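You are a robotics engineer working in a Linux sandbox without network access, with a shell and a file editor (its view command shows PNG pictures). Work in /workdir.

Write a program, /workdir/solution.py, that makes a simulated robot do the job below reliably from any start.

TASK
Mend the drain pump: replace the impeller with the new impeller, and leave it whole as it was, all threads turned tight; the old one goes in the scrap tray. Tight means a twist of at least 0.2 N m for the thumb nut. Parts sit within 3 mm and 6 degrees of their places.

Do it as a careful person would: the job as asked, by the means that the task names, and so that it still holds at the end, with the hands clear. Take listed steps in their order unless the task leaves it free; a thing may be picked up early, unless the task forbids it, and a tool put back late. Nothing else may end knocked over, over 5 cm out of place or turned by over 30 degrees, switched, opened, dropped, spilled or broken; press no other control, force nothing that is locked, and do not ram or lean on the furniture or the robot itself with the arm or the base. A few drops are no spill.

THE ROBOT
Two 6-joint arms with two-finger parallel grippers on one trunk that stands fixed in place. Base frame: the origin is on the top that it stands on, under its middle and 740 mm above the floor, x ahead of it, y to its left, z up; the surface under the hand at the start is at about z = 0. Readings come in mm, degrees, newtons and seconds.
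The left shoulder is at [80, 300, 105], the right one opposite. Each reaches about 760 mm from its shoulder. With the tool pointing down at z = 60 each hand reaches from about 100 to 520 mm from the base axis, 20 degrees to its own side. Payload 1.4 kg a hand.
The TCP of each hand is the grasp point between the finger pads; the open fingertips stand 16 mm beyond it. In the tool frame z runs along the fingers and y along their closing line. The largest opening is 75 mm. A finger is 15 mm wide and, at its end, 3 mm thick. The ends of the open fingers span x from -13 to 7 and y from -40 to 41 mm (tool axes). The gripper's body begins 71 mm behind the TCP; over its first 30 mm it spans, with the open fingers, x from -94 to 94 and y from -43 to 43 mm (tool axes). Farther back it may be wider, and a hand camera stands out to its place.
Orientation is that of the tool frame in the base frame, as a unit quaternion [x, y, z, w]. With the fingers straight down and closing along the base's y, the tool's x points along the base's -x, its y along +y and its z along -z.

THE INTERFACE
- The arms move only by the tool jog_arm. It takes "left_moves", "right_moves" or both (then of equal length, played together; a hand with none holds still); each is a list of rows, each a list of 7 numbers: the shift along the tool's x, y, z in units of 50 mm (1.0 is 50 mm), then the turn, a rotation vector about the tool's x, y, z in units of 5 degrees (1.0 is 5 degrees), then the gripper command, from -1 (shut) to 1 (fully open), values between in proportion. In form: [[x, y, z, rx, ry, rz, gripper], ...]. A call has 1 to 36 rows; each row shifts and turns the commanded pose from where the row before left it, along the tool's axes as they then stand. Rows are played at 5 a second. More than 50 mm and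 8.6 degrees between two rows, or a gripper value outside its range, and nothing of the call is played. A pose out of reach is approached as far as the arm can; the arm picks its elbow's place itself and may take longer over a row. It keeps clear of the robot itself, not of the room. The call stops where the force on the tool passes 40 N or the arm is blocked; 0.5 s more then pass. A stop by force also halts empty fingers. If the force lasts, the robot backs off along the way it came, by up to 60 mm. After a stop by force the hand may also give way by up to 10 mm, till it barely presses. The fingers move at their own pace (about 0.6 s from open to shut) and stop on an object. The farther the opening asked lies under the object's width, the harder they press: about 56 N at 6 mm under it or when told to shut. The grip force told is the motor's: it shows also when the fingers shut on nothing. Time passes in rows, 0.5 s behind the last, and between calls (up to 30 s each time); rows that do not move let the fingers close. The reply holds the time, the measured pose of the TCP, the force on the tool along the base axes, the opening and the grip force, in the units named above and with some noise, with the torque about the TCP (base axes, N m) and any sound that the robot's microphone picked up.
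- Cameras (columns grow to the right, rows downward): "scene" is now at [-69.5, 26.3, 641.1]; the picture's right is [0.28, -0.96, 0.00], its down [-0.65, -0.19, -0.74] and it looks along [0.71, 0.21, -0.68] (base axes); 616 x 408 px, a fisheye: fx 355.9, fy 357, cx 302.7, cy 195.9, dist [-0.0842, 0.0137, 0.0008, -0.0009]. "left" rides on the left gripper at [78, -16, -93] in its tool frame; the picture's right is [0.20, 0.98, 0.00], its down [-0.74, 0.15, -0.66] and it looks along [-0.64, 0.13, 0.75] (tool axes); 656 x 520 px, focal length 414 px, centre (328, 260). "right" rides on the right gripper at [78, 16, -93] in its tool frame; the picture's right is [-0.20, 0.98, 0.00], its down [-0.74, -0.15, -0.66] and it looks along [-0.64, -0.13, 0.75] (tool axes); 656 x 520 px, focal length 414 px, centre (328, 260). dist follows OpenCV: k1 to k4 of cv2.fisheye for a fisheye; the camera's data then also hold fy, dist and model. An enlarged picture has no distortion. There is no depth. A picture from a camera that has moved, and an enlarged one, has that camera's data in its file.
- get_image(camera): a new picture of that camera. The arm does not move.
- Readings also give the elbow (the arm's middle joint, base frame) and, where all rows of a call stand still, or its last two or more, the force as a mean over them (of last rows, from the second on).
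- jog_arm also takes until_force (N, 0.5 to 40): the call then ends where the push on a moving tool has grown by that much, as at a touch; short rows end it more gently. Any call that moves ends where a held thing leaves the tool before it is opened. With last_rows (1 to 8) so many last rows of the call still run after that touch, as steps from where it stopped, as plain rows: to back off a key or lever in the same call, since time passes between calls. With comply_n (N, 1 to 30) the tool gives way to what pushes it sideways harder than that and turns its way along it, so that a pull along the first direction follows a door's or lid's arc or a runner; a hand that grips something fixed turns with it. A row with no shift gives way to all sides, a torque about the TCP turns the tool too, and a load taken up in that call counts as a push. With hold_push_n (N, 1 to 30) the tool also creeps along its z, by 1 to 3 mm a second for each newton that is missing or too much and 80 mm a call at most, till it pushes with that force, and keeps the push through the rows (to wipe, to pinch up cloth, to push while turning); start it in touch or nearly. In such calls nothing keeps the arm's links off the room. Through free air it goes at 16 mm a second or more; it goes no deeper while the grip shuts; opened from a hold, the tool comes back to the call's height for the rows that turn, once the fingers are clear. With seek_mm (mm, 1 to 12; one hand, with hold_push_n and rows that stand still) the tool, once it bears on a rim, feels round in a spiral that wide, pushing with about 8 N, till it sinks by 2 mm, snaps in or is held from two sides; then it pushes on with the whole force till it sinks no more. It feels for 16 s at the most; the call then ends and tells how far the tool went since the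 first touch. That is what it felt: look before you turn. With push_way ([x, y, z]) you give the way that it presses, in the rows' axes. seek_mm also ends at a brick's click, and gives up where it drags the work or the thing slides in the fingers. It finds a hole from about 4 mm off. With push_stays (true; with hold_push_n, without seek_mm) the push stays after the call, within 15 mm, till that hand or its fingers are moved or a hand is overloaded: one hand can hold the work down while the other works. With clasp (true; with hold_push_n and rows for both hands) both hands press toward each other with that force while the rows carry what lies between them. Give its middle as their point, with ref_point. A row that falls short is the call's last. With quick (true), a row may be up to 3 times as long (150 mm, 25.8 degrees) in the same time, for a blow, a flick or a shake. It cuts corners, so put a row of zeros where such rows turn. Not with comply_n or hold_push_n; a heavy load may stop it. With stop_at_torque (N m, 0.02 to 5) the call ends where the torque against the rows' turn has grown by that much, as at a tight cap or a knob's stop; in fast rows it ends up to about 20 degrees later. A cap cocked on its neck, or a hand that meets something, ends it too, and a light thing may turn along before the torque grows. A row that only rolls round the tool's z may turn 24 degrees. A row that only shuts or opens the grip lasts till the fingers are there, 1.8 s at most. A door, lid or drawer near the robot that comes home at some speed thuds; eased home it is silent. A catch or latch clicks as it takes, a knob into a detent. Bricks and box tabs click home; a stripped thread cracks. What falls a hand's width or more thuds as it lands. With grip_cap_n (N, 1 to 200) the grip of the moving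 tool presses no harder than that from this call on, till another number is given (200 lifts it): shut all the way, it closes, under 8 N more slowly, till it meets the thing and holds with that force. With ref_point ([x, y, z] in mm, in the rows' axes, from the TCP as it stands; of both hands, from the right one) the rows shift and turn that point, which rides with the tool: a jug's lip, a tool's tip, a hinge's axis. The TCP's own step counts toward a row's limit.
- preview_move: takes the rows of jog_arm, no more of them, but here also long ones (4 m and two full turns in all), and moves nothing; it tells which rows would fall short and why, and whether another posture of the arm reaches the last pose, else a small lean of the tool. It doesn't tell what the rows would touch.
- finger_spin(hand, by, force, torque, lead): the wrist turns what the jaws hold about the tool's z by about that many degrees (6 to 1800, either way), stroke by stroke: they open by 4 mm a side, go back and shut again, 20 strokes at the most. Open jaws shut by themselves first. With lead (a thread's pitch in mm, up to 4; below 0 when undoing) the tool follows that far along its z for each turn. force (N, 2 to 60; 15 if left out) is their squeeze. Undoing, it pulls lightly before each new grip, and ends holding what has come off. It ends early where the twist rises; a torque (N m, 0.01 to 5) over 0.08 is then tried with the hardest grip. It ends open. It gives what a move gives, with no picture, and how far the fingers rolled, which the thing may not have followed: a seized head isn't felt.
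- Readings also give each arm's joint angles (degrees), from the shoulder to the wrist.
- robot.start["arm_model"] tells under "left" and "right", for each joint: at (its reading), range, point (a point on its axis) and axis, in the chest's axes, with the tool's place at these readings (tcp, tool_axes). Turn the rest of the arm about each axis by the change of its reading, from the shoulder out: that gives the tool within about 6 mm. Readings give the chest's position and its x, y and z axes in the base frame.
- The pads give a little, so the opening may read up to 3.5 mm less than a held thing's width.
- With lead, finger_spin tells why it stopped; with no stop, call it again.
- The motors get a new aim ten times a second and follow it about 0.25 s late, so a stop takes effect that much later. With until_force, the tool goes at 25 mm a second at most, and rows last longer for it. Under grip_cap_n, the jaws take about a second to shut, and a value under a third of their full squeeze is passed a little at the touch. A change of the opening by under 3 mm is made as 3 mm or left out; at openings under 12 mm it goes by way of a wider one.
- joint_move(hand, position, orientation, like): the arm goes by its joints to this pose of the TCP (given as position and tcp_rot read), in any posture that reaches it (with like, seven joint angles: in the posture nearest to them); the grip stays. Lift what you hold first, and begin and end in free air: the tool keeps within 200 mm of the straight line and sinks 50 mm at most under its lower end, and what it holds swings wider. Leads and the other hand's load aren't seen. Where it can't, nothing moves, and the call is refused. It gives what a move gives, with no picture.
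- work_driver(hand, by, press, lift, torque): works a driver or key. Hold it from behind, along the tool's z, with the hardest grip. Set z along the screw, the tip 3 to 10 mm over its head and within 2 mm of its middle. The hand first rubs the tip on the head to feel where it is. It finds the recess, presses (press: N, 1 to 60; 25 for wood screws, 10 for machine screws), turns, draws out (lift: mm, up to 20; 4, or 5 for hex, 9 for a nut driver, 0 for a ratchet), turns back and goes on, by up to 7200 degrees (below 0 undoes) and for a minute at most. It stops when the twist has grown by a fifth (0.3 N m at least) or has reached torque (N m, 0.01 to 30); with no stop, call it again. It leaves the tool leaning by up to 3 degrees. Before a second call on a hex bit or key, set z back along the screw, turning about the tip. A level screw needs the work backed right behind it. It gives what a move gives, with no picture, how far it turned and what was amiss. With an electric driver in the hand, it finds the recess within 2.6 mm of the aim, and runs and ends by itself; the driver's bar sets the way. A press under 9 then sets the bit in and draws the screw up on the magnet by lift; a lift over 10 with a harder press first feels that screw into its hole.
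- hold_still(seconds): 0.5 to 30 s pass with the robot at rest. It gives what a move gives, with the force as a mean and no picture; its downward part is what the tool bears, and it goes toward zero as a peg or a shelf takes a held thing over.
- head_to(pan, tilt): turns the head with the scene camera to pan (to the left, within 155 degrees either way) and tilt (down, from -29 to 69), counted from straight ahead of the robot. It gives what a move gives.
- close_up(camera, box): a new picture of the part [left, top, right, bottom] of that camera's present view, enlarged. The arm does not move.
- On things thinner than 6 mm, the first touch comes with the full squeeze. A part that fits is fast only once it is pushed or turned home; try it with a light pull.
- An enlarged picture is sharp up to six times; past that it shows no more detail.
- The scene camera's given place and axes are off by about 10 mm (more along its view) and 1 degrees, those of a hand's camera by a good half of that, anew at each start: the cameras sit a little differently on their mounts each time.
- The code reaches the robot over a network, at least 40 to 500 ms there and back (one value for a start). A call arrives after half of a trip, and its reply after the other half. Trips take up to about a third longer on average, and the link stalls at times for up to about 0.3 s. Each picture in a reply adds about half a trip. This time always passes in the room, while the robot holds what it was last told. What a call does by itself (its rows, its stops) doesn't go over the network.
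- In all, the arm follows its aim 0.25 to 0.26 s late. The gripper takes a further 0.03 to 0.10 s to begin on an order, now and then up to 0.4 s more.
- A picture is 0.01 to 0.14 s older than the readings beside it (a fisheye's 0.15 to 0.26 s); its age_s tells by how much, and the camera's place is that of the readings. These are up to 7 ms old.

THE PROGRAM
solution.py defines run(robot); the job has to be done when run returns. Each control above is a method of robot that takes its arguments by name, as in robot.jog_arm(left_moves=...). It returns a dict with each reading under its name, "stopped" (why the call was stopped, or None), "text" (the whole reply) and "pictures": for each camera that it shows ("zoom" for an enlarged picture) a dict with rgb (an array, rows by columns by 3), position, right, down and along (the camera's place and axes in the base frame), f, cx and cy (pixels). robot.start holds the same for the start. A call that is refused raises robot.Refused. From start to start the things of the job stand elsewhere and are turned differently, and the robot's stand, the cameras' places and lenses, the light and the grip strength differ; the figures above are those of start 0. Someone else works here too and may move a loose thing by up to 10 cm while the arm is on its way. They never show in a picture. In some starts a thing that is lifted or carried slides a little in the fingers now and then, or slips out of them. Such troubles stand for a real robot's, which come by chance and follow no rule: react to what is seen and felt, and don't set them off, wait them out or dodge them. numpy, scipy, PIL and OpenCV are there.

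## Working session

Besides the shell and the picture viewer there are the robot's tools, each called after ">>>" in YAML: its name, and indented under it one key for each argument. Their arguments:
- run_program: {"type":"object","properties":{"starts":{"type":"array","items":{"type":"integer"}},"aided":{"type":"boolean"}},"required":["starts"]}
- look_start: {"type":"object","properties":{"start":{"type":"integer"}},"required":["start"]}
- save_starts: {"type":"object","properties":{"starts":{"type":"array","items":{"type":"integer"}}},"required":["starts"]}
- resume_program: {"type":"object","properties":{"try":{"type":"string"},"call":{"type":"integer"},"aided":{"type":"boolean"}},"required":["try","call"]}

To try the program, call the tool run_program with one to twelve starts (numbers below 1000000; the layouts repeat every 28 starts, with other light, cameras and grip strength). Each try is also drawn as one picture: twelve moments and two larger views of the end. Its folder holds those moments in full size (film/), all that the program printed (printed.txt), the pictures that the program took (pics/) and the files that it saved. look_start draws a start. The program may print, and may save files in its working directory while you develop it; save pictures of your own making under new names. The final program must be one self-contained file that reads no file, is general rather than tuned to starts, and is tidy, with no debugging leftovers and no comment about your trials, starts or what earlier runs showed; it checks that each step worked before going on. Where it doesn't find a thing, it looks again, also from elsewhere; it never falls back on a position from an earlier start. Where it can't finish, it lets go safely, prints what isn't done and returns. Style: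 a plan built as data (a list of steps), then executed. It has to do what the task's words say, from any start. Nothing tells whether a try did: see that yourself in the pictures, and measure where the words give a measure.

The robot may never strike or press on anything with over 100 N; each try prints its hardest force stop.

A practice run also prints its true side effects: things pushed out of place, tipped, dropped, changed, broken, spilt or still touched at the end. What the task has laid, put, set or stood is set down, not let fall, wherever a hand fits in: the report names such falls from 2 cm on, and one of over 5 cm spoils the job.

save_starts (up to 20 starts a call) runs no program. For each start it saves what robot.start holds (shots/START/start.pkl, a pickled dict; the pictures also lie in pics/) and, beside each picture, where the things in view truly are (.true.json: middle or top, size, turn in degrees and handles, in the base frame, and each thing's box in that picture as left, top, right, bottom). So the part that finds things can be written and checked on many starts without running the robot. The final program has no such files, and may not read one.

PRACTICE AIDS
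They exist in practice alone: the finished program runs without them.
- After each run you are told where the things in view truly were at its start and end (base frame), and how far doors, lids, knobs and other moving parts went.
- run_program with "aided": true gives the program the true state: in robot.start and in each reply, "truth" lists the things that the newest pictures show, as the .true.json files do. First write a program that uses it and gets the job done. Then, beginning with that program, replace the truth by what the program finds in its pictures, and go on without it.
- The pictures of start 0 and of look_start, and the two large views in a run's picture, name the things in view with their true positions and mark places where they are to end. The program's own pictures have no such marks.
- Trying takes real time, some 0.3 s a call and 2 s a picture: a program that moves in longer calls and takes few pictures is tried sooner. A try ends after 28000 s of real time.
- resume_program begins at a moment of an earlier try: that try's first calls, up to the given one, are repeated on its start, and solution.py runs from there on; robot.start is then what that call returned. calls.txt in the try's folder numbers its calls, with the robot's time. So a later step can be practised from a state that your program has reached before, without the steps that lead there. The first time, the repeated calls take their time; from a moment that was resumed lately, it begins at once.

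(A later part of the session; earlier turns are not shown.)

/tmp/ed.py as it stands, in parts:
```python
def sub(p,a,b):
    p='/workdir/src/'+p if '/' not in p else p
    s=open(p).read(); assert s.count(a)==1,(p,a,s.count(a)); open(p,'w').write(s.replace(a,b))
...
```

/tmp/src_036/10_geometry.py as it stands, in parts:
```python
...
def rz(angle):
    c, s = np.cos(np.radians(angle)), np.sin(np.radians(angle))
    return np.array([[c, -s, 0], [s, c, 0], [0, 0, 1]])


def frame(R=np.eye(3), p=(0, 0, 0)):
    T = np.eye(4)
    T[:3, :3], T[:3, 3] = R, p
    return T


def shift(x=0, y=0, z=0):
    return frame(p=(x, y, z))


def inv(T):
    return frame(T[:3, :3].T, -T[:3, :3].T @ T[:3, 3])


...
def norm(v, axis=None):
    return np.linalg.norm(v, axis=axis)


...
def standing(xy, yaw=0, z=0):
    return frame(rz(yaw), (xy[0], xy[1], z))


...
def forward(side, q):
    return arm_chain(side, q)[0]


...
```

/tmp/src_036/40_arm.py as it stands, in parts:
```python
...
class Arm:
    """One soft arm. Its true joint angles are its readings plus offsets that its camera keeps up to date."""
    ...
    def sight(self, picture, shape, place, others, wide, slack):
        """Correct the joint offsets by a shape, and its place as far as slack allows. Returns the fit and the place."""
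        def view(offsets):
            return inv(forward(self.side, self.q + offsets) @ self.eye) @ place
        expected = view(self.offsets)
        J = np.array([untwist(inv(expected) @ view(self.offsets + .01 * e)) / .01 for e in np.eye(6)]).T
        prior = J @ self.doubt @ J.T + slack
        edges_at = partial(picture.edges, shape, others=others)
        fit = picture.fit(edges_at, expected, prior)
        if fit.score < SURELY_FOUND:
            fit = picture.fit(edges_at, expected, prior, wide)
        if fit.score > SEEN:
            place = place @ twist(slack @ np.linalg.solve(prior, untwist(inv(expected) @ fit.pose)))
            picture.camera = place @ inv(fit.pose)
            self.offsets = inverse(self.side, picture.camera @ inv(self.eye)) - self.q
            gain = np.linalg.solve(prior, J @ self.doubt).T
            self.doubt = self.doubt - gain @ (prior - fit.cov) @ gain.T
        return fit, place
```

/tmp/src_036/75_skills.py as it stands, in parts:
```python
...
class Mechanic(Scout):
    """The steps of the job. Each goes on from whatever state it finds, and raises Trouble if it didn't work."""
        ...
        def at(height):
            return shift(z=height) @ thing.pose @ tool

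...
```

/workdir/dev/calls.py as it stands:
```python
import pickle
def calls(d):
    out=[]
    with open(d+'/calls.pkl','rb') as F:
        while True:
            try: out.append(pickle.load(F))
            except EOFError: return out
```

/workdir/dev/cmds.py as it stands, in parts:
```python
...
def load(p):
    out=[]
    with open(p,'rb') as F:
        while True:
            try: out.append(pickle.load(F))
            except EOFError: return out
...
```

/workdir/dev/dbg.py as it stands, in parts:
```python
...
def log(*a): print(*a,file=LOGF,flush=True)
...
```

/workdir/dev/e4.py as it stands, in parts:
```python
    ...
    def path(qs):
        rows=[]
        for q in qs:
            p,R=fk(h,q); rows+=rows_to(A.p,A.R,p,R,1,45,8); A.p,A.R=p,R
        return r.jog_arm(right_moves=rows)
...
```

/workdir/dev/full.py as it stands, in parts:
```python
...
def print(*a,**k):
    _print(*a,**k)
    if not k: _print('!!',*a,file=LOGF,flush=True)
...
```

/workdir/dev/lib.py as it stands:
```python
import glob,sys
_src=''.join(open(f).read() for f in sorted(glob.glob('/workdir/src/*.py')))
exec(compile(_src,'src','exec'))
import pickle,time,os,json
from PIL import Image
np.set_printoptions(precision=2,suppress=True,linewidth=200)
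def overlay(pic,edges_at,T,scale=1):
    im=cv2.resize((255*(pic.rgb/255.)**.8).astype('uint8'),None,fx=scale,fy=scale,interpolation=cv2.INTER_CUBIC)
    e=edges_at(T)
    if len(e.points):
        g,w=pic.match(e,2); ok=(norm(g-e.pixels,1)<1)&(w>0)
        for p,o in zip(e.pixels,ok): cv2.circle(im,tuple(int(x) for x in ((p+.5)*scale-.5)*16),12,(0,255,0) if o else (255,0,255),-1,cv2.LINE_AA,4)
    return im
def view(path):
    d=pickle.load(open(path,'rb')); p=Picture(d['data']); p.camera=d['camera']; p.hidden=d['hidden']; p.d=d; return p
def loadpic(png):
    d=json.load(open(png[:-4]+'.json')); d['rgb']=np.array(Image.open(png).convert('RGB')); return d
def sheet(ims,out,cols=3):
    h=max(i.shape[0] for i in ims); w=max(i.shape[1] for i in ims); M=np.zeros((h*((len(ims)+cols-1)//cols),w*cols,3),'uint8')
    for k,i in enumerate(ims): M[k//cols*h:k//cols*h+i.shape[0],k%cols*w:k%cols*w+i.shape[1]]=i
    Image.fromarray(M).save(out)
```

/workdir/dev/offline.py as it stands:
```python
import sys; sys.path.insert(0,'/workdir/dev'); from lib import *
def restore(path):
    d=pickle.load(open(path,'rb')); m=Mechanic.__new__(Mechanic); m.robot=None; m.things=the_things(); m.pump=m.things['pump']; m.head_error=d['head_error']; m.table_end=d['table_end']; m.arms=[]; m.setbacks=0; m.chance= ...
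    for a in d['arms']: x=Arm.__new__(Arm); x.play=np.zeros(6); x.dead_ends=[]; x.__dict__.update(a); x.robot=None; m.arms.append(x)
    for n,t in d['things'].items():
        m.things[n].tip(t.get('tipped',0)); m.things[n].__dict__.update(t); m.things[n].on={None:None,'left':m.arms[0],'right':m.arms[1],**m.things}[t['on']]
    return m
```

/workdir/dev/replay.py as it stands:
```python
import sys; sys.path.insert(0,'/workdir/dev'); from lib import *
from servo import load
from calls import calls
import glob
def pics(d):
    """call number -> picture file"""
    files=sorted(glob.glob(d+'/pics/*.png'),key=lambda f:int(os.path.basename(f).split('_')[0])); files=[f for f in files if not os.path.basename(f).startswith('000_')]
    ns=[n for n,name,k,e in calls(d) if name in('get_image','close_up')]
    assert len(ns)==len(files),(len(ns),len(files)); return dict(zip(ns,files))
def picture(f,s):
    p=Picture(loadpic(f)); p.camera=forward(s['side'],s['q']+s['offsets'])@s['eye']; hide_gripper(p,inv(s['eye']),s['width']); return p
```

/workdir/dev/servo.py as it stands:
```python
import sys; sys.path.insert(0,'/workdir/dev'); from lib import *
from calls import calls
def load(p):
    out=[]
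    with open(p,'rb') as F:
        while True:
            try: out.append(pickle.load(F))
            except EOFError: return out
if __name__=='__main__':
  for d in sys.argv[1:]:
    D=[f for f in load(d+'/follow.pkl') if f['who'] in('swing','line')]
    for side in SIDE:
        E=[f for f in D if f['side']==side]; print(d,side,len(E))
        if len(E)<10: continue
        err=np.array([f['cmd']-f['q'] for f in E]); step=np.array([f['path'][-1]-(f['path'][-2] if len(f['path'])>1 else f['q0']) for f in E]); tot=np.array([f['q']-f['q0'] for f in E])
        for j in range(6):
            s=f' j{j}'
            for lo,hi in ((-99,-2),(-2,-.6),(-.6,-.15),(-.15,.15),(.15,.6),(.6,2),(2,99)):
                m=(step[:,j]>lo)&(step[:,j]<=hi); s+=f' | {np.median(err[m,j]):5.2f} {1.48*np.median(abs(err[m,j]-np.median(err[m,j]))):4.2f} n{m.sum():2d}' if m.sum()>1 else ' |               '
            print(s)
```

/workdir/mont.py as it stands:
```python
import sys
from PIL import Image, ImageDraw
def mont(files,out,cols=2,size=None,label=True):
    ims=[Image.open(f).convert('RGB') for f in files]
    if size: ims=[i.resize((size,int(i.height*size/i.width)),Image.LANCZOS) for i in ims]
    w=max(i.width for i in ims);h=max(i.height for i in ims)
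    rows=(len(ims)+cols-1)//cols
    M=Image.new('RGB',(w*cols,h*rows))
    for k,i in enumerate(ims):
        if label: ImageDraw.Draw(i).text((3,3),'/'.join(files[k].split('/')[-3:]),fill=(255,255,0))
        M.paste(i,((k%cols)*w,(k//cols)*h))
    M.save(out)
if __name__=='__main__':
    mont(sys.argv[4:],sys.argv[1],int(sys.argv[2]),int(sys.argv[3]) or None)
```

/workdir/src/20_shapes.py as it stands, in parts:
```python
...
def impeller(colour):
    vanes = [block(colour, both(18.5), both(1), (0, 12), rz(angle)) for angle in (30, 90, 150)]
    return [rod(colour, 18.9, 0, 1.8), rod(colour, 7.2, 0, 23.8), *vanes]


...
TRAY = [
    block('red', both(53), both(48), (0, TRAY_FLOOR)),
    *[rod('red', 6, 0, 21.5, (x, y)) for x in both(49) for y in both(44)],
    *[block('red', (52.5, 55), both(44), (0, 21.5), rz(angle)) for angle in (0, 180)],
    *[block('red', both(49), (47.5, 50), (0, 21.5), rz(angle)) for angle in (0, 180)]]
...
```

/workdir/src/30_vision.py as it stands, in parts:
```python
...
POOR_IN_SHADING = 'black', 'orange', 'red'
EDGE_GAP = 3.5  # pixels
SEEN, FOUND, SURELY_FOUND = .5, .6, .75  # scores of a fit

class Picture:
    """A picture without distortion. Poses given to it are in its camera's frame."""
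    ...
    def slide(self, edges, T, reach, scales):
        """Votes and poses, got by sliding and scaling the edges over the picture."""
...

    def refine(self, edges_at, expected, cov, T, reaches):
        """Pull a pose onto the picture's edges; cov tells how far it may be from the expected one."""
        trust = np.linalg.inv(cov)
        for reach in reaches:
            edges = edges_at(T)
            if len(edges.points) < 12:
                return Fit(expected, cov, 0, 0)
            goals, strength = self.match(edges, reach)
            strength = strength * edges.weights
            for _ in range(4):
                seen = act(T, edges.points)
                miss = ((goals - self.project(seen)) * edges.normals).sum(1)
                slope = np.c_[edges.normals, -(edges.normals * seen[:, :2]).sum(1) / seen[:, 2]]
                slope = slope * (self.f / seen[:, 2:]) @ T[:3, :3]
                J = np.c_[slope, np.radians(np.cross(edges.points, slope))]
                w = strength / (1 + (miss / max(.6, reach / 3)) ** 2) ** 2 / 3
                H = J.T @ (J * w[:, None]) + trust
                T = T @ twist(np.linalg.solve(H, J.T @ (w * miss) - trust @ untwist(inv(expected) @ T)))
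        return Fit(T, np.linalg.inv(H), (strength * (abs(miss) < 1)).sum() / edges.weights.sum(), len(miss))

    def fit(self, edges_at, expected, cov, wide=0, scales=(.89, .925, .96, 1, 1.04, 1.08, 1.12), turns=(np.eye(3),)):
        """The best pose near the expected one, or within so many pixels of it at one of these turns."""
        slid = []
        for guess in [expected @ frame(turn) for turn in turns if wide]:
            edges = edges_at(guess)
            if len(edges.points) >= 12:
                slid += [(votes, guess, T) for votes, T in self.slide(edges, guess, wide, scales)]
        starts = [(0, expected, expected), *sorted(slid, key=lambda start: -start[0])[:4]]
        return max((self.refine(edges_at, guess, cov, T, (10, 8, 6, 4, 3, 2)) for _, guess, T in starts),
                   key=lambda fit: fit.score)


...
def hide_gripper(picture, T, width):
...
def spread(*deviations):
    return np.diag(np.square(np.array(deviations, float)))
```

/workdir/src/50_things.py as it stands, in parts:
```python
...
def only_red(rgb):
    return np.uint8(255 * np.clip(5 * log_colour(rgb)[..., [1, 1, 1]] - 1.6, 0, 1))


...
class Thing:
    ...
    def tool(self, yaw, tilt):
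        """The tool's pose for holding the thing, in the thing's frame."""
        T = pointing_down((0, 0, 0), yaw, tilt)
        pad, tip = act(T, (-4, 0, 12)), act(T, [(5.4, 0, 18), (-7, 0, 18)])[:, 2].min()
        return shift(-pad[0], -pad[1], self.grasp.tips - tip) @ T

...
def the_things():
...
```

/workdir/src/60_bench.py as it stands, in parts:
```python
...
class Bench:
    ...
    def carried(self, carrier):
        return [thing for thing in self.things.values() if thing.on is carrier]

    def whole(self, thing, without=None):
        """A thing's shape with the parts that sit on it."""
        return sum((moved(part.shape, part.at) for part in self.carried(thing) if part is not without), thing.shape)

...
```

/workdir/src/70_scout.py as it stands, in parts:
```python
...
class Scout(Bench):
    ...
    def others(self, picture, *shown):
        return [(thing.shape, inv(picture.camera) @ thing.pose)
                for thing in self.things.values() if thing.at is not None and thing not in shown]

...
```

```bash
cd /workdir; grep -vE "^#[0-9]+ (get_image|close_up)|joint_|withdraw|recover" runs/038_start67/log.txt | cut -c1-190 | head -50; ls runs/038_start67/*.jpg | tr '\n' ' ' | sed 's/runs.038_start67.//g'
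```

```text
==== STEP 0 look round pump, scrap tray, leaflet, new impeller at call 0 t0.0 wall 0
#1 head_to {'pan': 0, 'tilt': 60}
  > search_view pump scene  
   fit 3.1 examine score 0.98 n 316 moved [ 37.67   8.1   -4.52  -1.31  -0.24 -15.48] sd [0.31 1.01 1.7  0.34 0.19 0.32] 28.4s
   fit 3.1 examine score 0.88 n 832 moved [-0.43  2.67 -4.49 -1.04 -0.42  0.  ] sd [0.12 0.3  0.66 0.11 0.07 0.1 ] 33.4s
  < search_view 0.8755789655217453
  > search_view scrap tray scene  
   fit 4.1 examine score 0.83 n 152 moved [ 9.54 -5.17 -6.45 -1.08 -0.39 47.09] sd [0.94 0.86 1.77 0.74 0.68 0.38] 11.2s
   fit 4.1 examine score 0.82 n 228 moved [ 3.45  3.02 -7.32 -1.36  0.07 -0.06] sd [0.55 0.52 1.05 0.47 0.43 0.23] 9.7s
  < search_view 0.8201754385964912
  > search_view leaflet scene  
   fit 5.1 examine score 0.62 n 219 moved [-24.77 -77.75 -48.3    0.12   0.9   -0.09] sd [2.24 3.91 2.48 1.16 1.13 1.67] 4.6s
   fit 5.1 examine score 0.80 n 298 moved [-19.91 -22.76 -11.6   -0.53  -0.12  -1.56] sd [0.94 1.15 1.   0.98 0.33 0.43] 6.8s
  < search_view 0.801629662463729
  > search_view new impeller scene  
   fit 6.1 examine score 0.78 n 276 moved [-1.42  2.44 -2.15 -1.19 -0.29  8.25] sd [0.22 1.55 2.73 0.48 0.47 0.35] 7.3s
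   fit 6.1 examine score 0.78 n 276 moved [ 0.16  1.14 -2.22 -1.2  -0.21  0.01] sd [0.22 1.54 2.73 0.48 0.47 0.35] 6.6s
  < search_view 0.8025092631282422
   BELIEF [('pump', [220.8, 49.0, 0.0], -89), ('scrap tra', [222.0, -233.3, 0.0], -79), ('leaflet', [288.2, 63.9, 0.0], -88), ('new impel', [222.8, -78.8, 0.0], -96), ('old impel', [220.8, 4
   offsets [array([0., 0., 0., 0., 0., 0.]), array([0., 0., 0., 0., 0., 0.])]
   TRUTH [('pump volute', [250.0, 44.0, 80.0], -90.0, 0), ('lint chamber', [250.0, 57.0, 112.0], -90.0, 0), ('new impeller', [251.0, -79.0, 12.0], -7.0, 0), ('thumb nut', [250.0, 96.0, 132.0
==== STEP 1 get bearings at call 6 t0.0 wall 135
#8 t27.8 jog_ar l n7 [222.8, 393.7, 150.0] F [5.0, 1.3, 3.6] [-0.01, 0.01, 0.02] w 74.9 0.1 
#10 t31.0 jog_ar r n9 [224.3, -394.7, 150.6] F [6.3, -0.3, 4.9] [0.02, -0.01, -0.09] w 74.9 0.2 
   fit 11.1 find_eye score 0.98 n 125 moved [ 3.5  -4.47  0.4   0.04 -0.06 -0.  ] sd [0.14 0.2  0.35 0.18 0.21 0.32] 0.7s
#12 t37.7 jog_ar l n28 [222.6, 198.5, 140.8] F [1.5, 0.4, 2.4] [0.07, -0.04, 0.06] w 74.9 0.0 
   fit 13.1 sight score 0.17 n 518 moved [ 6.26  2.63  0.01  1.6  -2.2   2.58] sd [0.72 0.45 0.9  0.27 0.41 0.52] 1.5s
   fit 13.2 sight score 0.49 n 489 moved [ 3.33 31.08  1.27  0.46  0.89  4.77] sd [0.53 0.18 0.55 0.17 0.32 0.21] 15.2s
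!! get bearings: the pump is not where it seemed to be
#15 t50.2 jog_ar l n28 [223.2, 394.3, 149.3] F [-3.2, -2.5, -3.3] [-0.06, -0.12, -0.07] w 74.9 0.0 
#17 t57.3 jog_ar l n28 [222.9, 198.7, 141.3] F [-0.4, 1.3, 0.4] [0.02, -0.05, 0.01] w 74.9 0.1 
   fit 18.1 sight score 0.21 n 513 moved [ 8.61  0.66  0.51  0.97 -2.93  2.04] sd [0.74 0.51 0.83 0.31 0.36 0.44] 2.5s
   fit 18.2 sight score 0.48 n 491 moved [ 3.38 31.25  0.15  0.21  1.87  4.51] sd [0.54 0.18 0.46 0.16 0.29 0.21] 17.1s
!! get bearings: the pump is not where it seemed to be
#20 t69.5 jog_ar l n28 [222.5, 393.6, 147.5] F [0.7, -2.1, -1.0] [-0.04, 0.1, -0.04] w 74.9 0.1 
#22 t76.5 jog_ar l n28 [222.9, 198.1, 142.2] F [-0.7, 1.5, 0.7] [0.06, -0.07, 0.09] w 74.9 0.0 
   fit 23.1 sight score 0.17 n 519 moved [ 7.13  2.04  1.29  0.95 -2.98  1.88] sd [0.79 0.55 0.92 0.33 0.4  0.47] 4.5s
   fit 23.2 sight score 0.49 n 496 moved [ 2.81 31.1   1.02  0.43  1.49  4.51] sd [0.52 0.18 0.53 0.16 0.32 0.21] 17.1s
!! get bearings: the pump is not where it seemed to be
#25 t89.1 jog_ar l n28 [222.6, 394.4, 148.3] F [-0.2, 0.0, -1.7] [-0.06, 0.01, -0.06] w 74.9 0.0 
#27 t96.1 jog_ar l n28 [223.4, 198.7, 140.6] F [3.2, -0.5, 3.4] [0.05, -0.04, -0.01] w 74.9 0.1 
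   fit 28.1 sight score 0.21 n 512 moved [ 5.31  2.83  0.81  1.66 -2.29  3.59] sd [0.69 0.44 0.99 0.25 0.46 0.5 ] 2.2s
   fit 28.2 sight score 0.49 n 491 moved [ 3.35 31.17  0.62  0.04  1.61  4.59] sd [0.54 0.18 0.55 0.17 0.34 0.21] 8.1s
!! get bearings: the pump is not where it seemed to be
#30 t108.8 jog_ar l n28 [222.3, 393.2, 148.7] F [-2.7, -1.1, -3.9] [-0.09, 0.03, -0.1] w 74.9 0.2 
#32 t115.8 jog_ar l n28 [221.8, 198.1, 140.9] F [-0.5, 1.5, 0.0] [-0.07, -0.08, 0.02] w 74.9 0.0 
   fit 33.1 sight score 0.18 n 503 moved [ 8.55  0.97  0.43  0.75 -3.13  2.96] sd [0.77 0.52 0.97 0.31 0.38 0.53] 1.2s
   fit 33.2 sight score 0.47 n 491 moved [ 2.78 31.25 -0.11  0.22  2.01  4.49] sd [0.52 0.18 0.47 0.18 0.31 0.21] 10.1s
!! get bearings: the pump is not where it seemed to be
#35 t128.0 jog_ar l n28 [222.5, 394.4, 148.6] F [0.8, -0.9, -2.9] [-0.07, 0.0, -0.05] w 74.9 0.0 
fit0003_1.jpg fit0004_1.jpg fit0005_1.jpg fit0006_1.jpg fit0011_1.jpg fit0013_1.jpg fit0013_2.jpg fit0018_1.jpg fit0018_2.jpg fit0023_1.jpg fit0023_2.jpg fit0028_1.jpg fit0028_2.jpg fit0033_1.jpg fit0033_2.jpg fit0038_1.jpg fit0038_2.jpg fit0043_1.jpg fit0043_2.jpg fit0048_1.jpg fit0048_2.jpg fit0053_1.jpg fit0053_2.jpg fit0058_1.jpg fit0058_2.jpg fit0063_1.jpg fit0063_2.jpg fit0068_1.jpg fit0068_2.jpg 
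```

```bash
cd /workdir && python mont.py /tmp/a.png 2 700 runs/038_start67/fit0013_2.jpg runs/038_start67/fit0068_2.jpg; for d in runs/03[378]_start*; do awk '/STEP 1 /{p=1} /STEP 2 /{p=0} p' $d/log.txt 2>/dev/null | grep -E "sight score" | awk -v d=$d '{printf "%s ", $5} END{print d}'; done | sed 's/runs.//' | paste - - - | cut -c1-200
```

```text
0.22 0.74 0.85 033_start14	0.33 0.86 0.35 0.79 033_start34	0.32 0.89 0.79 033_start35
0.87 0.31 0.81 033_start36	0.79 0.36 0.82 033_start40	0.15 0.77 0.41 0.67 033_start41
0.25 0.79 0.89 033_start43	0.22 0.89 0.84 033_start45	0.18 0.86 0.42 0.83 033_start5
0.41 0.84 0.38 0.80 033_start58	0.22 0.80 033_start65	0.81 033_start72
0.20 0.85 0.19 0.85 037_start39	0.76 0.36 0.82 037_start40	0.14 0.79 0.25 0.62 037_start41
0.32 0.76 0.86 037_start43	0.20 0.81 037_start65	0.79 037_start72
0.24 0.78 0.42 0.88 037_start73	0.20 0.92 0.41 0.84 037_start86	0.84 0.24 0.88 037_start88
0.55 0.88 0.80 037_start91	0.78 0.18 0.84 037_start94	0.24 0.86 0.86 037_start98
0.39 0.80 038_start100	0.33 0.73 0.49 0.79 038_start101	0.73 0.73 0.22 0.81 038_start116
0.28 0.87 0.82 038_start56	0.33 0.90 0.25 0.84 038_start57	0.27 0.86 0.30 0.83 038_start59
0.25 0.88 0.47 0.87 038_start61	0.32 0.81 0.41 0.83 038_start62	0.21 0.82 0.46 0.81 038_start64
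0.17 0.49 0.21 0.48 0.17 0.49 0.21 0.49 0.18 0.47 0.17 0.49 0.18 0.46 0.19 0.45 0.17 0.48 0.17 0.45 0.18 0.49 0.18 0.46 038_start67	0.89 0.25 0.79 038_start69	0.17 0.83 038_start93
```

View /tmp/a.png

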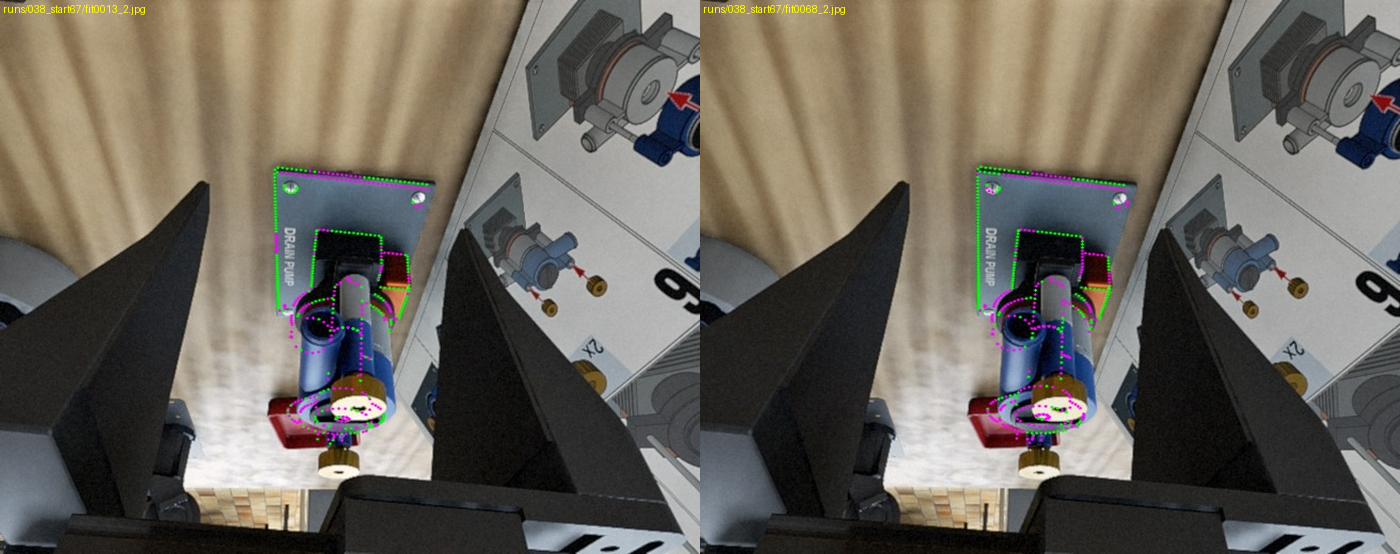

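```bash
cd /workdir && cat > dev/t_first.py <<'E'
# first sighting of the pump with its believed place put off by up to 45 mm
import sys; sys.path.insert(0,'/workdir/dev')
from replay import *
import offline
from multiprocessing import Pool
if len(sys.argv)>1: exec(open(sys.argv[1]).read())
def one(d):
    st=pickle.load(open(d+'/step1.pkl','rb')); m=Mechanic.__new__(Mechanic); m.things=the_things(); m.pump=m.things['pump']
    for n,t in st['things'].items(): m.things[n].at=t['at']; m.things[n].on=m.pump if t['on'] else None
    s=pickle.load(open(d+'/sight.pkl','rb')); f=pics(d)[s['n']]; rng=np.random.default_rng(int(d.split('start')[1])); out=[]
    good=s['place'] if s['fit'][2]>.5 else m.pump.at@shift(0,30); at0=m.pump.at
    for k in range(5):
        a=Arm.__new__(Arm); a.side=s['side']; a.q=s['q']; a.offsets=s['before'].copy(); a.eye=s['eye']; a.doubt=spread(1.2,1.5,1.5,2.5,2,2.5)+2*spread(.5,.6,.6,.7,.6,.7)
        ang=rng.uniform(0,7); m.pump.at=at0 if k==0 else good@standing(np.array([np.cos(ang),np.sin(ang)])*rng.uniform(25,45),rng.normal(0,2))
        p=picture(f,dict(s,offsets=s['before']))
        fit,_=a.sight(p,m.whole(m.pump),m.pump.at,m.others(p,m.pump,*m.carried(m.pump)),110,spread(25,25,0,0,0,25/3)); out.append(fit.score)
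    return out
cv2.setNumThreads(1); t0=time.time()
D=sorted(glob.glob('/workdir/runs/03[78]_start*'))
R=np.array(Pool(2).map(one,D)); best=R.max(1,keepdims=True)
print('under .5:',(R<.5).sum(),'off best by .1:',(R<best-.1).sum(),'of',R.size,'mean',R.mean().round(3),f'{time.time()-t0:.0f}s')
for d,r in zip(D,R):
    if r.min()<max(r.max()-.1,.6): print(d[-12:],r)
E
OMP_NUM_THREADS=1 python dev/t_first.py
```

```text
under .5: 6 off best by .1: 8 of 120 mean 0.801 235s
/037_start39 [0.86 0.85 0.46 0.84 0.58]
/037_start40 [0.76 0.34 0.77 0.76 0.77]
/038_start57 [0.9  0.9  0.89 0.43 0.89]
/038_start62 [0.81 0.49 0.53 0.78 0.81]
/038_start67 [0.48 0.85 0.5  0.85 0.84]
```

```bash
cd /workdir && cat > /tmp/fB.py <<'E'
def fit(self, edges_at, expected, cov, wide=0, scales=(.89, .925, .96, 1, 1.04, 1.08, 1.12), turns=(np.eye(3),)):
    def slides(guess, T, reach, scales):
        edges = edges_at(T)
        return [(votes, guess, T) for votes, T in self.slide(edges, T, reach, scales)] if len(edges.points) >= 12 else []
    def best(starts, n): return sorted(starts, key=lambda start: -start[0])[:n]
    slid = best([s for turn in turns if wide for s in slides(*[expected @ frame(turn)] * 2, wide, scales)], 4)
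    if wide > 100:
        slid = best([s for _, guess, T in slid for s in slides(guess, T, 30, (.96, 1, 1.04))], 4)
    return max((self.refine(edges_at, guess, cov, T, (10, 8, 6, 4, 3, 2)) for _, guess, T in [(0, expected, expected), *slid]), key=lambda fit: fit.score)
Picture.fit=fit
E
cat > /tmp/fC.py <<'E'
_r=Picture.refine
Picture.refine=lambda s,e,x,c,T,reaches:_r(s,e,x,c,T,(20,15,10,8,6,4,3,2))
E
OMP_NUM_THREADS=1 python dev/t_first.py /tmp/fB.py; OMP_NUM_THREADS=1 timeout 300 python dev/t_first.py /tmp/fC.py
```

```text
under .5: 0 off best by .1: 2 of 120 mean 0.819 267s
/038_start57 [0.89 0.5  0.9  0.54 0.89]
under .5: 0 off best by .1: 0 of 120 mean 0.826 288s
```

```bash
cd /workdir && PYTHONPATH=dev python - <<'E'
from ed import *
f='src/30_vision.py'
sub(f,'''EDGE_GAP = 3.5  # pixels
''','''EDGE_GAP, REACHES = 3.5, (10, 8, 6, 4, 3, 2)  # pixels
''')
sub(f,'''    def refine(self, edges_at, expected, cov, T, reaches):''','''    def refine(self, edges_at, expected, cov, T, reaches=REACHES):''')
sub(f,'''        return max((self.refine(edges_at, guess, cov, T, (10, 8, 6, 4, 3, 2)) for _, guess, T in starts),
                   key=lambda fit: fit.score)
''','''        return best_fit(self.refine(edges_at, guess, cov, T) for _, guess, T in starts)


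def best_fit(fits):
    return max(fits, key=lambda fit: fit.score)
''')
sub('src/40_arm.py','''            fit = picture.fit(edges_at, expected, prior, wide)
''','''            fit = picture.fit(edges_at, expected, prior, wide)
        if fit.score < SURELY_FOUND:
            fit = best_fit([fit, picture.refine(edges_at, expected, prior, fit.pose, (20, 15, *REACHES))])
''')
E
OMP_NUM_THREADS=1 python dev/t_first.py; python - <<'E'
import sys,glob,re; sys.path.insert(0,'/workdir/dev')
from calls import calls
import numpy as np
from mont import mont
fs=[]
for d in sorted(glob.glob('/workdir/runs/03[378]_start*')):
    L=open(d+'/log.txt').read()
    if 'STEP 11' not in L: continue
    S=L[L.index('STEP 10'):L.index('STEP 11')]; S=S[:S.rindex('> set_down')]
    f=re.findall(r'fit (\d+)\.(\d) sight score (\S+)',S)[-1]
    T={}
    for n,name,k,e in calls(d):
        for t in e.get('truth') or []:
            if 'centre' in t: T[t['name']]=t
    off=np.linalg.norm(np.subtract(T['impeller']['centre'],T['scrap tray']['centre'])[:2])
    print(d[-12:],f[2],round(off),end=' | ')
    if off>5: fs.append(f'{d}/fit{int(f[0]):04d}_{f[1]}.jpg')
mont(fs,'/tmp/a.png',3,480)
E
```

```text
under .5: 0 off best by .1: 0 of 120 mean 0.825 258s
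/033_start14 0.90 1 | /033_start34 0.87 1 | /033_start35 0.93 2 | /033_start36 0.91 1 | /033_start40 0.88 2 | /033_start41 0.92 2 | /033_start43 0.93 2 | /033_start45 0.92 0 | s/033_start5 0.91 3 | /033_start58 0.93 1 | /033_start65 0.92 1 | /033_start72 0.56 17 | /037_start39 0.67 2 | /037_start40 0.84 1 | /037_start41 0.88 1 | /037_start43 0.66 15 | /037_start65 0.93 2 | /037_start72 0.72 7 | /037_start73 0.92 1 | /037_start86 0.90 1 | /037_start88 0.88 2 | /037_start91 0.91 1 | /037_start94 0.81 1 | /037_start98 0.88 1 | 038_start100 0.70 18 | 038_start101 0.91 1 | 038_start116 0.92 3 | /038_start56 0.93 1 | /038_start57 0.95 3 | /038_start59 0.90 3 | /038_start61 0.90 6 | /038_start62 0.93 3 | /038_start64 0.92 2 | /038_start69 0.91 1 | /038_start93 0.95 2 | 
```

View /tmp/a.png

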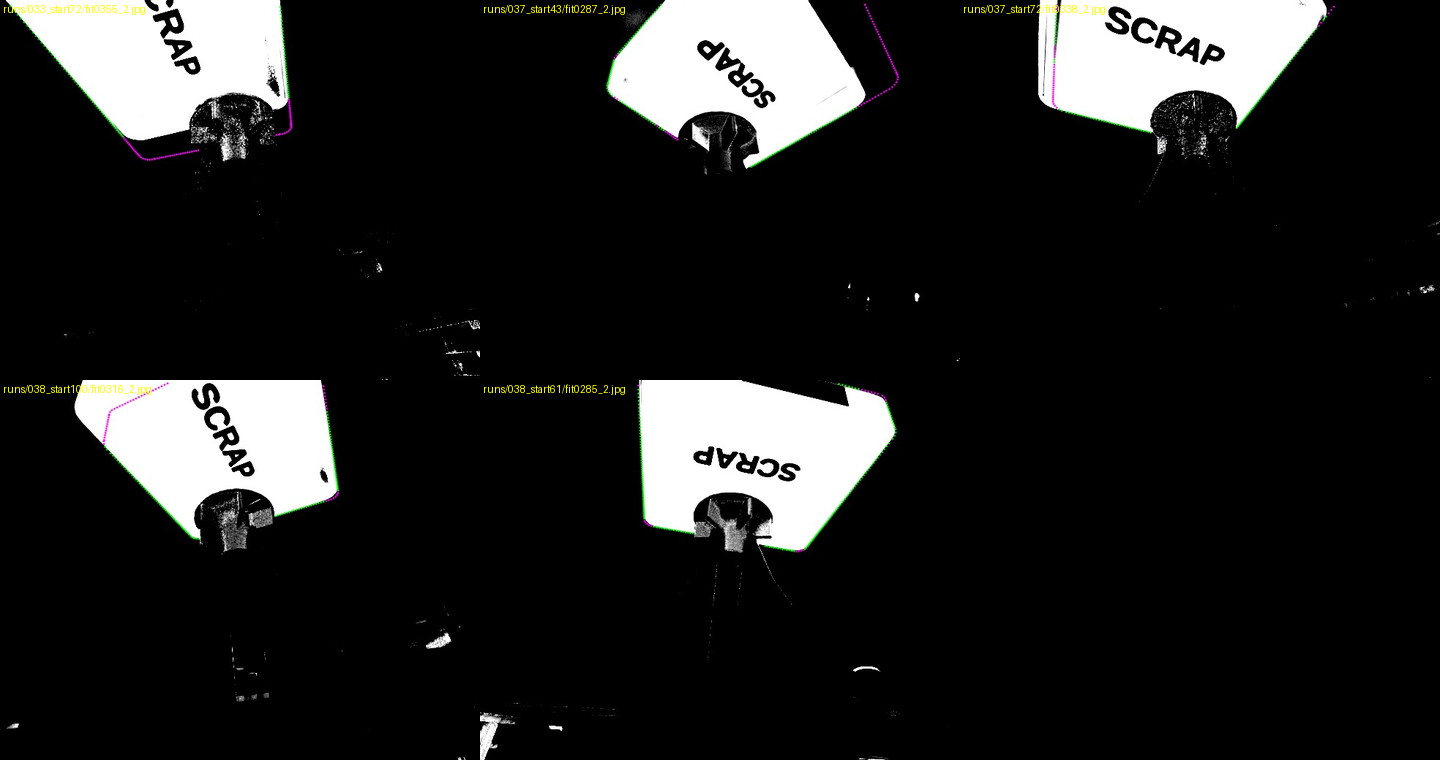

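```bash
cd /workdir && cat > dev/t_tray2.py <<'E'
import sys,re; sys.path.insert(0,'/workdir/dev')
from replay import *
from servo import load
for d in ['033_start72','037_start43','037_start72','038_start100','037_start39','038_start61','037_start94']:
    d='/workdir/runs/'+d
    st=pickle.load(open(d+'/step10.pkl','rb')); m=Mechanic.__new__(Mechanic); m.things=the_things(); m.pump=m.things['pump']; tray=m.things['scrap tray']
    F=open(d+'/sight.pkl','rb'); S=[]
    while True:
        try: S.append(pickle.load(F))
        except EOFError: break
    s=[s for s in S if s['solids']==len(TRAY) and s['n']>st['n']][0]; data=loadpic(pics(d)[s['n']]); line=d[-12:]+f" was {s['fit'][2]:.2f} {s['place'][:2,3].round()}"
    for wide,slack,turn in (60,12,0),(120,15,0),(160,20,0),(120,15,90):
        a=Arm.__new__(Arm); a.side=s['side']; a.q=s['q']; a.offsets=s['before'].copy(); a.eye=s['eye']; a.doubt=spread(1,1,1,1,1,1)
        p=Picture(dict(data,rgb=only_red(data['rgb']))); p.camera=forward(a.side,a.q+a.offsets)@a.eye; hide_gripper(p,inv(a.eye),s['width'])
        held=inv(a.eye)@inv(m.things['old impeller'].tool(0,12))
        fit,pl=a.sight(p,TRAY,st['things']['scrap tray']['at']@frame(rz(turn)),[(impeller('brown'),held)],wide,spread(slack,slack,0,0,0,slack/3))
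        line+=f' | {fit.score:.2f} {pl[:2,3].round()}'
    print(line)
E
python dev/t_tray2.py; awk '/STEP 10/{p=1} /STEP 12/{p=0} p' runs/038_start116/log.txt | grep -E "^!!|  < |  > (come|stand|search|recover|lift|carry|let_go|slip|press)|sight score|measure score|out of reach" | cut -c1-230 | head -64
```

```text
/033_start72 was 0.56 [ 179. -461.] | 0.62 [ 178. -454.] | 0.87 [ 174. -442.] | 0.88 [ 173. -441.] | 0.89 [ 181. -464.]
/037_start43 was 0.66 [ 281. -235.] | 0.68 [ 282. -236.] | 0.67 [ 281. -235.] | 0.65 [ 280. -234.] | 0.88 [ 300. -230.]
/037_start72 was 0.46 [ 193. -483.] | 0.45 [ 193. -483.] | 0.75 [ 181. -463.] | 0.78 [ 180. -463.] | 0.90 [ 185. -463.]
038_start100 was 0.70 [ 182. -461.] | 0.72 [ 183. -460.] | 0.72 [ 184. -461.] | 0.71 [ 184. -462.] | 0.92 [ 185. -438.]
/037_start39 was 0.67 [ 257. -231.] | 0.76 [ 260. -223.] | 0.76 [ 261. -223.] | 0.76 [ 261. -223.] | 0.61 [ 232. -234.]
/038_start61 was 0.90 [ 231. -132.] | 0.90 [ 230. -133.] | 0.90 [ 230. -133.] | 0.90 [ 231. -133.] | 0.88 [ 213. -126.]
/037_start94 was 0.81 [122.  62.] | 0.79 [121.  62.] | 0.79 [122.  62.] | 0.79 [122.  62.] | 0.70 [107.  74.]
  > stand_up old impeller
  < choose_grasp ['right', (array([ 7., -0., 32.]), 0)]
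  > come_down right old impeller 
   fit 264.1 sight score 0.78 n 616 moved [-0.69 -2.36  3.51 -0.22  0.5  -0.25] sd [0.32 0.11 0.39 0.09 0.13 0.1 ] 1.0s
   fit 267.1 sight score 0.88 n 414 moved [-1.37  0.76  1.18  0.1   0.23 -0.11] sd [0.3  0.13 0.42 0.09 0.12 0.12] 0.4s
   fit 267.2 measure score 0.32 n 131 moved [-0.17  0.37  1.31 -0.   -0.01 -0.35] sd [0.61 0.23 1.09 0.29 0.3  1.45] 0.1s
   fit 267.3 measure score 0.73 n 125 moved [  0.28   0.02   0.04  -0.06  -0.01 -30.33] sd [0.74 0.35 1.32 0.73 0.8  0.73] 1.0s
  < seat True 0.0 [([250.0, 0.0, 76.0], -90.0)]
   fit 269.1 sight score 0.82 n 493 moved [-0.07  0.21  0.19 -0.34  0.04  0.05] sd [0.21 0.16 0.23 0.11 0.1  0.14] 0.4s
   fit 269.2 measure score 0.56 n 207 moved [ 0.14  0.07 -0.23  0.01 -0.01 -0.47] sd [0.55 0.14 0.57 0.28 0.29 0.55] 0.2s
   fit 269.3 measure score 0.57 n 211 moved [ 0.2   0.09 -0.22  0.07 -0.19 -0.54] sd [0.57 0.18 0.62 0.63 0.83 0.56] 1.1s
  < seat True 0.0 [([250.0, 0.0, 76.0], -90.0)]
   fit 271.1 sight score 0.77 n 505 moved [-0.4  -0.03 -0.31 -0.1   0.01  0.04] sd [0.15 0.14 0.18 0.09 0.08 0.11] 0.5s
   fit 271.2 measure score 0.49 n 187 moved [ 0.07 -0.02 -0.3   0.02 -0.    0.05] sd [0.6  0.17 0.52 0.28 0.29 0.59] 0.2s
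   fit 271.3 measure score 0.52 n 187 moved [ 0.02  0.05 -0.34  0.21 -0.01 -0.1 ] sd [0.71 0.22 0.61 0.68 0.84 0.6 ] 1.2s
   fit 271.4 measure score 0.52 n 187 moved [ 0.02  0.05 -0.34  0.21 -0.01 -0.1 ] sd [0.71 0.22 0.61 0.68 0.84 0.6 ] 0.9s
  < seat False 0.0 [([250.0, 0.0, 76.0], -90.0)]
!! scrap old impeller, scrap tray: the old impeller is not where it was
  > recover
  < choose_grasp ['left', (array([-7.,  0., 32.]), 180)]
   fit 275.1 sight score 0.77 n 614 moved [-1.07  1.56 -0.12  0.35  0.05  0.41] sd [0.33 0.1  0.39 0.09 0.15 0.11] 1.0s
   fit 278.1 sight score 0.86 n 401 moved [ 1.76 -0.24  1.43  0.04 -0.25 -0.08] sd [0.29 0.13 0.37 0.09 0.1  0.13] 0.3s
   fit 278.2 measure score 0.46 n 135 moved [-0.42 -0.05 -0.96  0.01 -0.01  0.51] sd [0.61 0.21 0.99 0.29 0.29 1.1 ] 0.1s
   fit 278.3 measure score 0.91 n 127 moved [ -0.53  -0.05  -1.08   0.05  -0.3  -29.91] sd [0.57 0.45 1.15 0.68 0.68 0.56] 1.1s
  < seat True 1.75 [([250.0, 0.0, 76.0], -90.0)]
  > stand_up old impeller
  < choose_grasp ['right', (array([ 7.,  4., 32.]), 30)]
  > come_down right old impeller 
   fit 281.1 sight score 0.79 n 538 moved [ 1.97 -0.24 -1.7   0.35 -0.46 -0.06] sd [0.37 0.13 0.42 0.1  0.15 0.12] 0.9s
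   fit 284.1 sight score 0.89 n 337 moved [-1.77  0.44  1.21 -0.02  0.35 -0.1 ] sd [0.39 0.16 0.48 0.1  0.13 0.14] 0.8s
   fit 284.2 measure score 0.74 n 118 moved [ 0.35  0.26 -1.2  -0.01 -0.   -0.11] sd [0.56 0.27 0.88 0.29 0.29 0.79] 0.5s
   fit 284.3 measure score 0.74 n 121 moved [ 0.27  0.24 -1.43 -0.06 -0.09 -0.06] sd [0.7  0.33 1.1  0.74 0.81 0.8 ] 3.1s
  < seat True 1.75 [([250.0, 0.0, 76.0], -90.0)]
   fit 286.1 sight score 0.81 n 596 moved [-1.19 -0.59 -0.34 -0.15  0.03  0.07] sd [0.18 0.08 0.17 0.06 0.11 0.08] 1.3s
   fit 286.2 measure score 0.64 n 153 moved [ 0.43  0.27 -1.41  0.    0.   -0.08] sd [0.5  0.29 0.54 0.28 0.29 0.73] 0.5s
   fit 286.3 measure score 0.64 n 151 moved [ 0.55  0.3  -1.42 -0.04  0.07 -0.14] sd [0.51 0.31 0.58 0.63 0.84 0.68] 2.7s
  < seat True 1.75 [([250.0, 0.0, 76.0], -90.0)]
   fit 288.1 sight score 0.79 n 604 moved [-0.09 -0.06 -0.18 -0.   -0.05 -0.15] sd [0.19 0.07 0.16 0.05 0.11 0.07] 0.6s
   fit 288.2 measure score 0.62 n 165 moved [ 0.52  0.1  -1.56  0.01  0.01  0.53] sd [0.43 0.28 0.44 0.28 0.29 0.74] 0.2s
   fit 288.3 measure score 0.64 n 165 moved [ 0.53  0.12 -1.56  0.11  0.01  0.53] sd [0.49 0.33 0.49 0.62 0.83 0.75] 1.2s
  < seat True 1.75 [([250.0, 0.0, 76.0], -90.0)]
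  > lift_off right old impeller 
   fit 293.1 measure score 0.51 n 159 moved [-0.88 -0.52 -0.28  0.22  0.09 -0.01] sd [0.59 0.33 0.72 0.79 0.89 0.62] 0.5s
   fit 293.2 measure score 0.54 n 166 moved [-3.93 -2.08 -4.73  1.09 -1.43  0.24] sd [0.83 0.44 0.67 1.07 1.33 0.79] 9.5s
  < choose_spin [np.float64(26.79802457279638), (array([ 280., -214.,    4.]), 175)]
  > carry old impeller 
   fit 296.1 sight score 0.67 n 138 moved [ 5.26 -2.36 -3.17 -0.86 -0.04  0.03] sd [0.09 1.99 0.33 0.46 0.8  0.26] 0.4s
   fit 296.2 sight score 0.92 n 135 moved [ 5.27 -6.37 -3.26 -0.88 -0.51  0.07] sd [0.09 0.48 0.22 0.45 0.36 0.24] 2.8s
   fit 297.1 measure score 0.64 n 177 moved [ 0.31  0.04 -2.11  0.06 -0.33 -0.03] sd [0.52 0.29 0.46 0.65 0.75 0.58] 0.5s
   fit 297.2 measure score 0.70 n 175 moved [ 0.72  0.35 -1.92  0.31 -1.47 -0.72] sd [0.59 0.34 0.49 0.79 1.05 0.73] 9.3s
  > let_go old impeller 
   fit 311.1 sight score 0.67 n 181 moved [ 1.59  1.04  0.41  0.08 -0.01  0.34] sd [0.72 0.38 0.98 0.48 0.54 0.61] 0.2s
   fit 311.2 sight score 0.69 n 176 moved [ 1.04  0.78 -0.24  0.15 -0.09  0.35] sd [0.71 0.37 0.96 0.49 0.54 0.61] 1.3s
  > stand_up new impeller
  < choose_grasp ['left', (array([-10.,  -3.,  31.]), -160)]
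  > come_down left new impeller 
   fit 315.1 sight score 0.28 n 153 moved [ 0.63 -1.4   0.49 -0.3  -0.22  0.7 ] sd [1.76 0.96 1.72 0.65 0.62 0.98] 0.4s
   fit 315.2 sight score 0.70 n 199 moved [ 6.88  2.06  5.82  0.28 -0.87  0.49] sd [0.7  0.37 0.62 0.48 0.52 0.55] 2.9s
   fit 317.1 sight score 0.76 n 243 moved [ 2.54  1.29 -1.68  0.14  0.03 -0.12] sd [0.49 0.27 0.33 0.34 0.35 0.42] 0.5s
   fit 319.1 sight score 0.76 n 257 moved [ 0.53 -0.03 -0.07  0.01  0.03 -0.1 ] sd [0.45 0.25 0.26 0.32 0.32 0.41] 0.2s
#320 t630.2 jog_ar l n1 [98.1, -173.9, 39.5] F [-0.2, -0.1, 2.0] [0.11, 0.0, -0.01] w 32.1 0.1  left hand out of reach, approached as far as the arm can: row 1 (row 1: the arm would meet the robot's body; short by 6.0 mm and 1.0 d
!! fit new impeller: the left arm cannot go on this way
  > recover
  > stand_up new impeller
```

```bash
cd /workdir && python - <<'E'
import sys,glob,re; sys.path.insert(0,'/workdir/dev')
from lib import *
for d in sorted(glob.glob('/workdir/runs/03[378]_start*')):
    L=open(d+'/log.txt').read()
    if 'STEP 11' not in L: continue
    S=L[L.index('STEP 10'):L.index('STEP 11')]; B={}
    for n,w,s in re.findall(r'fit (\d+)\.\d (measure|sight) score (\S+)',S):
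        if w=='measure': B[n]=max(B.get(n,0),float(s))
    last=max(float(s) for s in re.findall(r'sight score (\S+)',S[S.rindex('let_go'):]))
    print(d[-12:],*[f'{v*100:.0f}' for v in B.values()],f'/{last*100:.0f}',end='  |')
ims=[]
for f in ['271_3','288_3','293_2','297_2']:
    im=np.array(Image.open(f'runs/038_start116/fit0{f}.jpg'))[30:330,150:500]; ims.append(cv2.resize(im,None,fx=2,fy=2,interpolation=cv2.INTER_CUBIC))
sheet(ims,'/tmp/a.png',2)
E
```

```text
/033_start14 78 77 77 93 88 /87  |/033_start34 94 84 79 85 83 /87  |/033_start35 75 72 71 72 76 /80  |/033_start36 85 74 72 80 84 /93  |/033_start40 83 80 75 87 74 /79  |/033_start41 69 72 75 74 77 /67  |/033_start43 69 75 77 69 78 /82  |/033_start45 81 70 71 76 82 /78  |s/033_start5 84 73 64 79 75 /81  |/033_start58 76 77 68 77 75 /83  |/033_start65 78 76 79 80 74 /67  |/033_start72 79 77 79 78 77 /83  |/037_start39 82 75 75 79 87 /88  |/037_start40 80 78 76 79 81 /76  |/037_start41 74 67 68 67 74 /67  |/037_start43 66 74 67 69 75 /71  |/037_start65 78 76 76 77 76 /71  |/037_start72 83 76 67 80 89 80 /86  |/037_start73 89 82 75 87 85 /87  |/037_start86 89 77 68 81 82 /84  |/037_start88 85 83 77 82 91 /88  |/037_start91 91 70 67 84 77 /82  |/037_start94 90 85 78 74 79 80 /80  |/037_start98 86 75 71 87 85 /87  |038_start100 87 77 76 83 85 /58  |038_start101 70 64 55 74 66 /67  |038_start116 73 57 52 91 74 64 64 54 70 /69  |/038_start56 74 72 72 76 76 /81  |/038_start57 85 77 73 84 83 /81  |/038_start59 90 81 78 90 91 /93  |/038_start61 90 82 69 67 79 85 /76  |/038_start62 77 81 68 73 83 85 /71  |/038_start64 89 72 69 79 84 /85  |/038_start69 92 81 76 89 86 /93  |/038_start93 83 69 72 77 77 /74  |
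```

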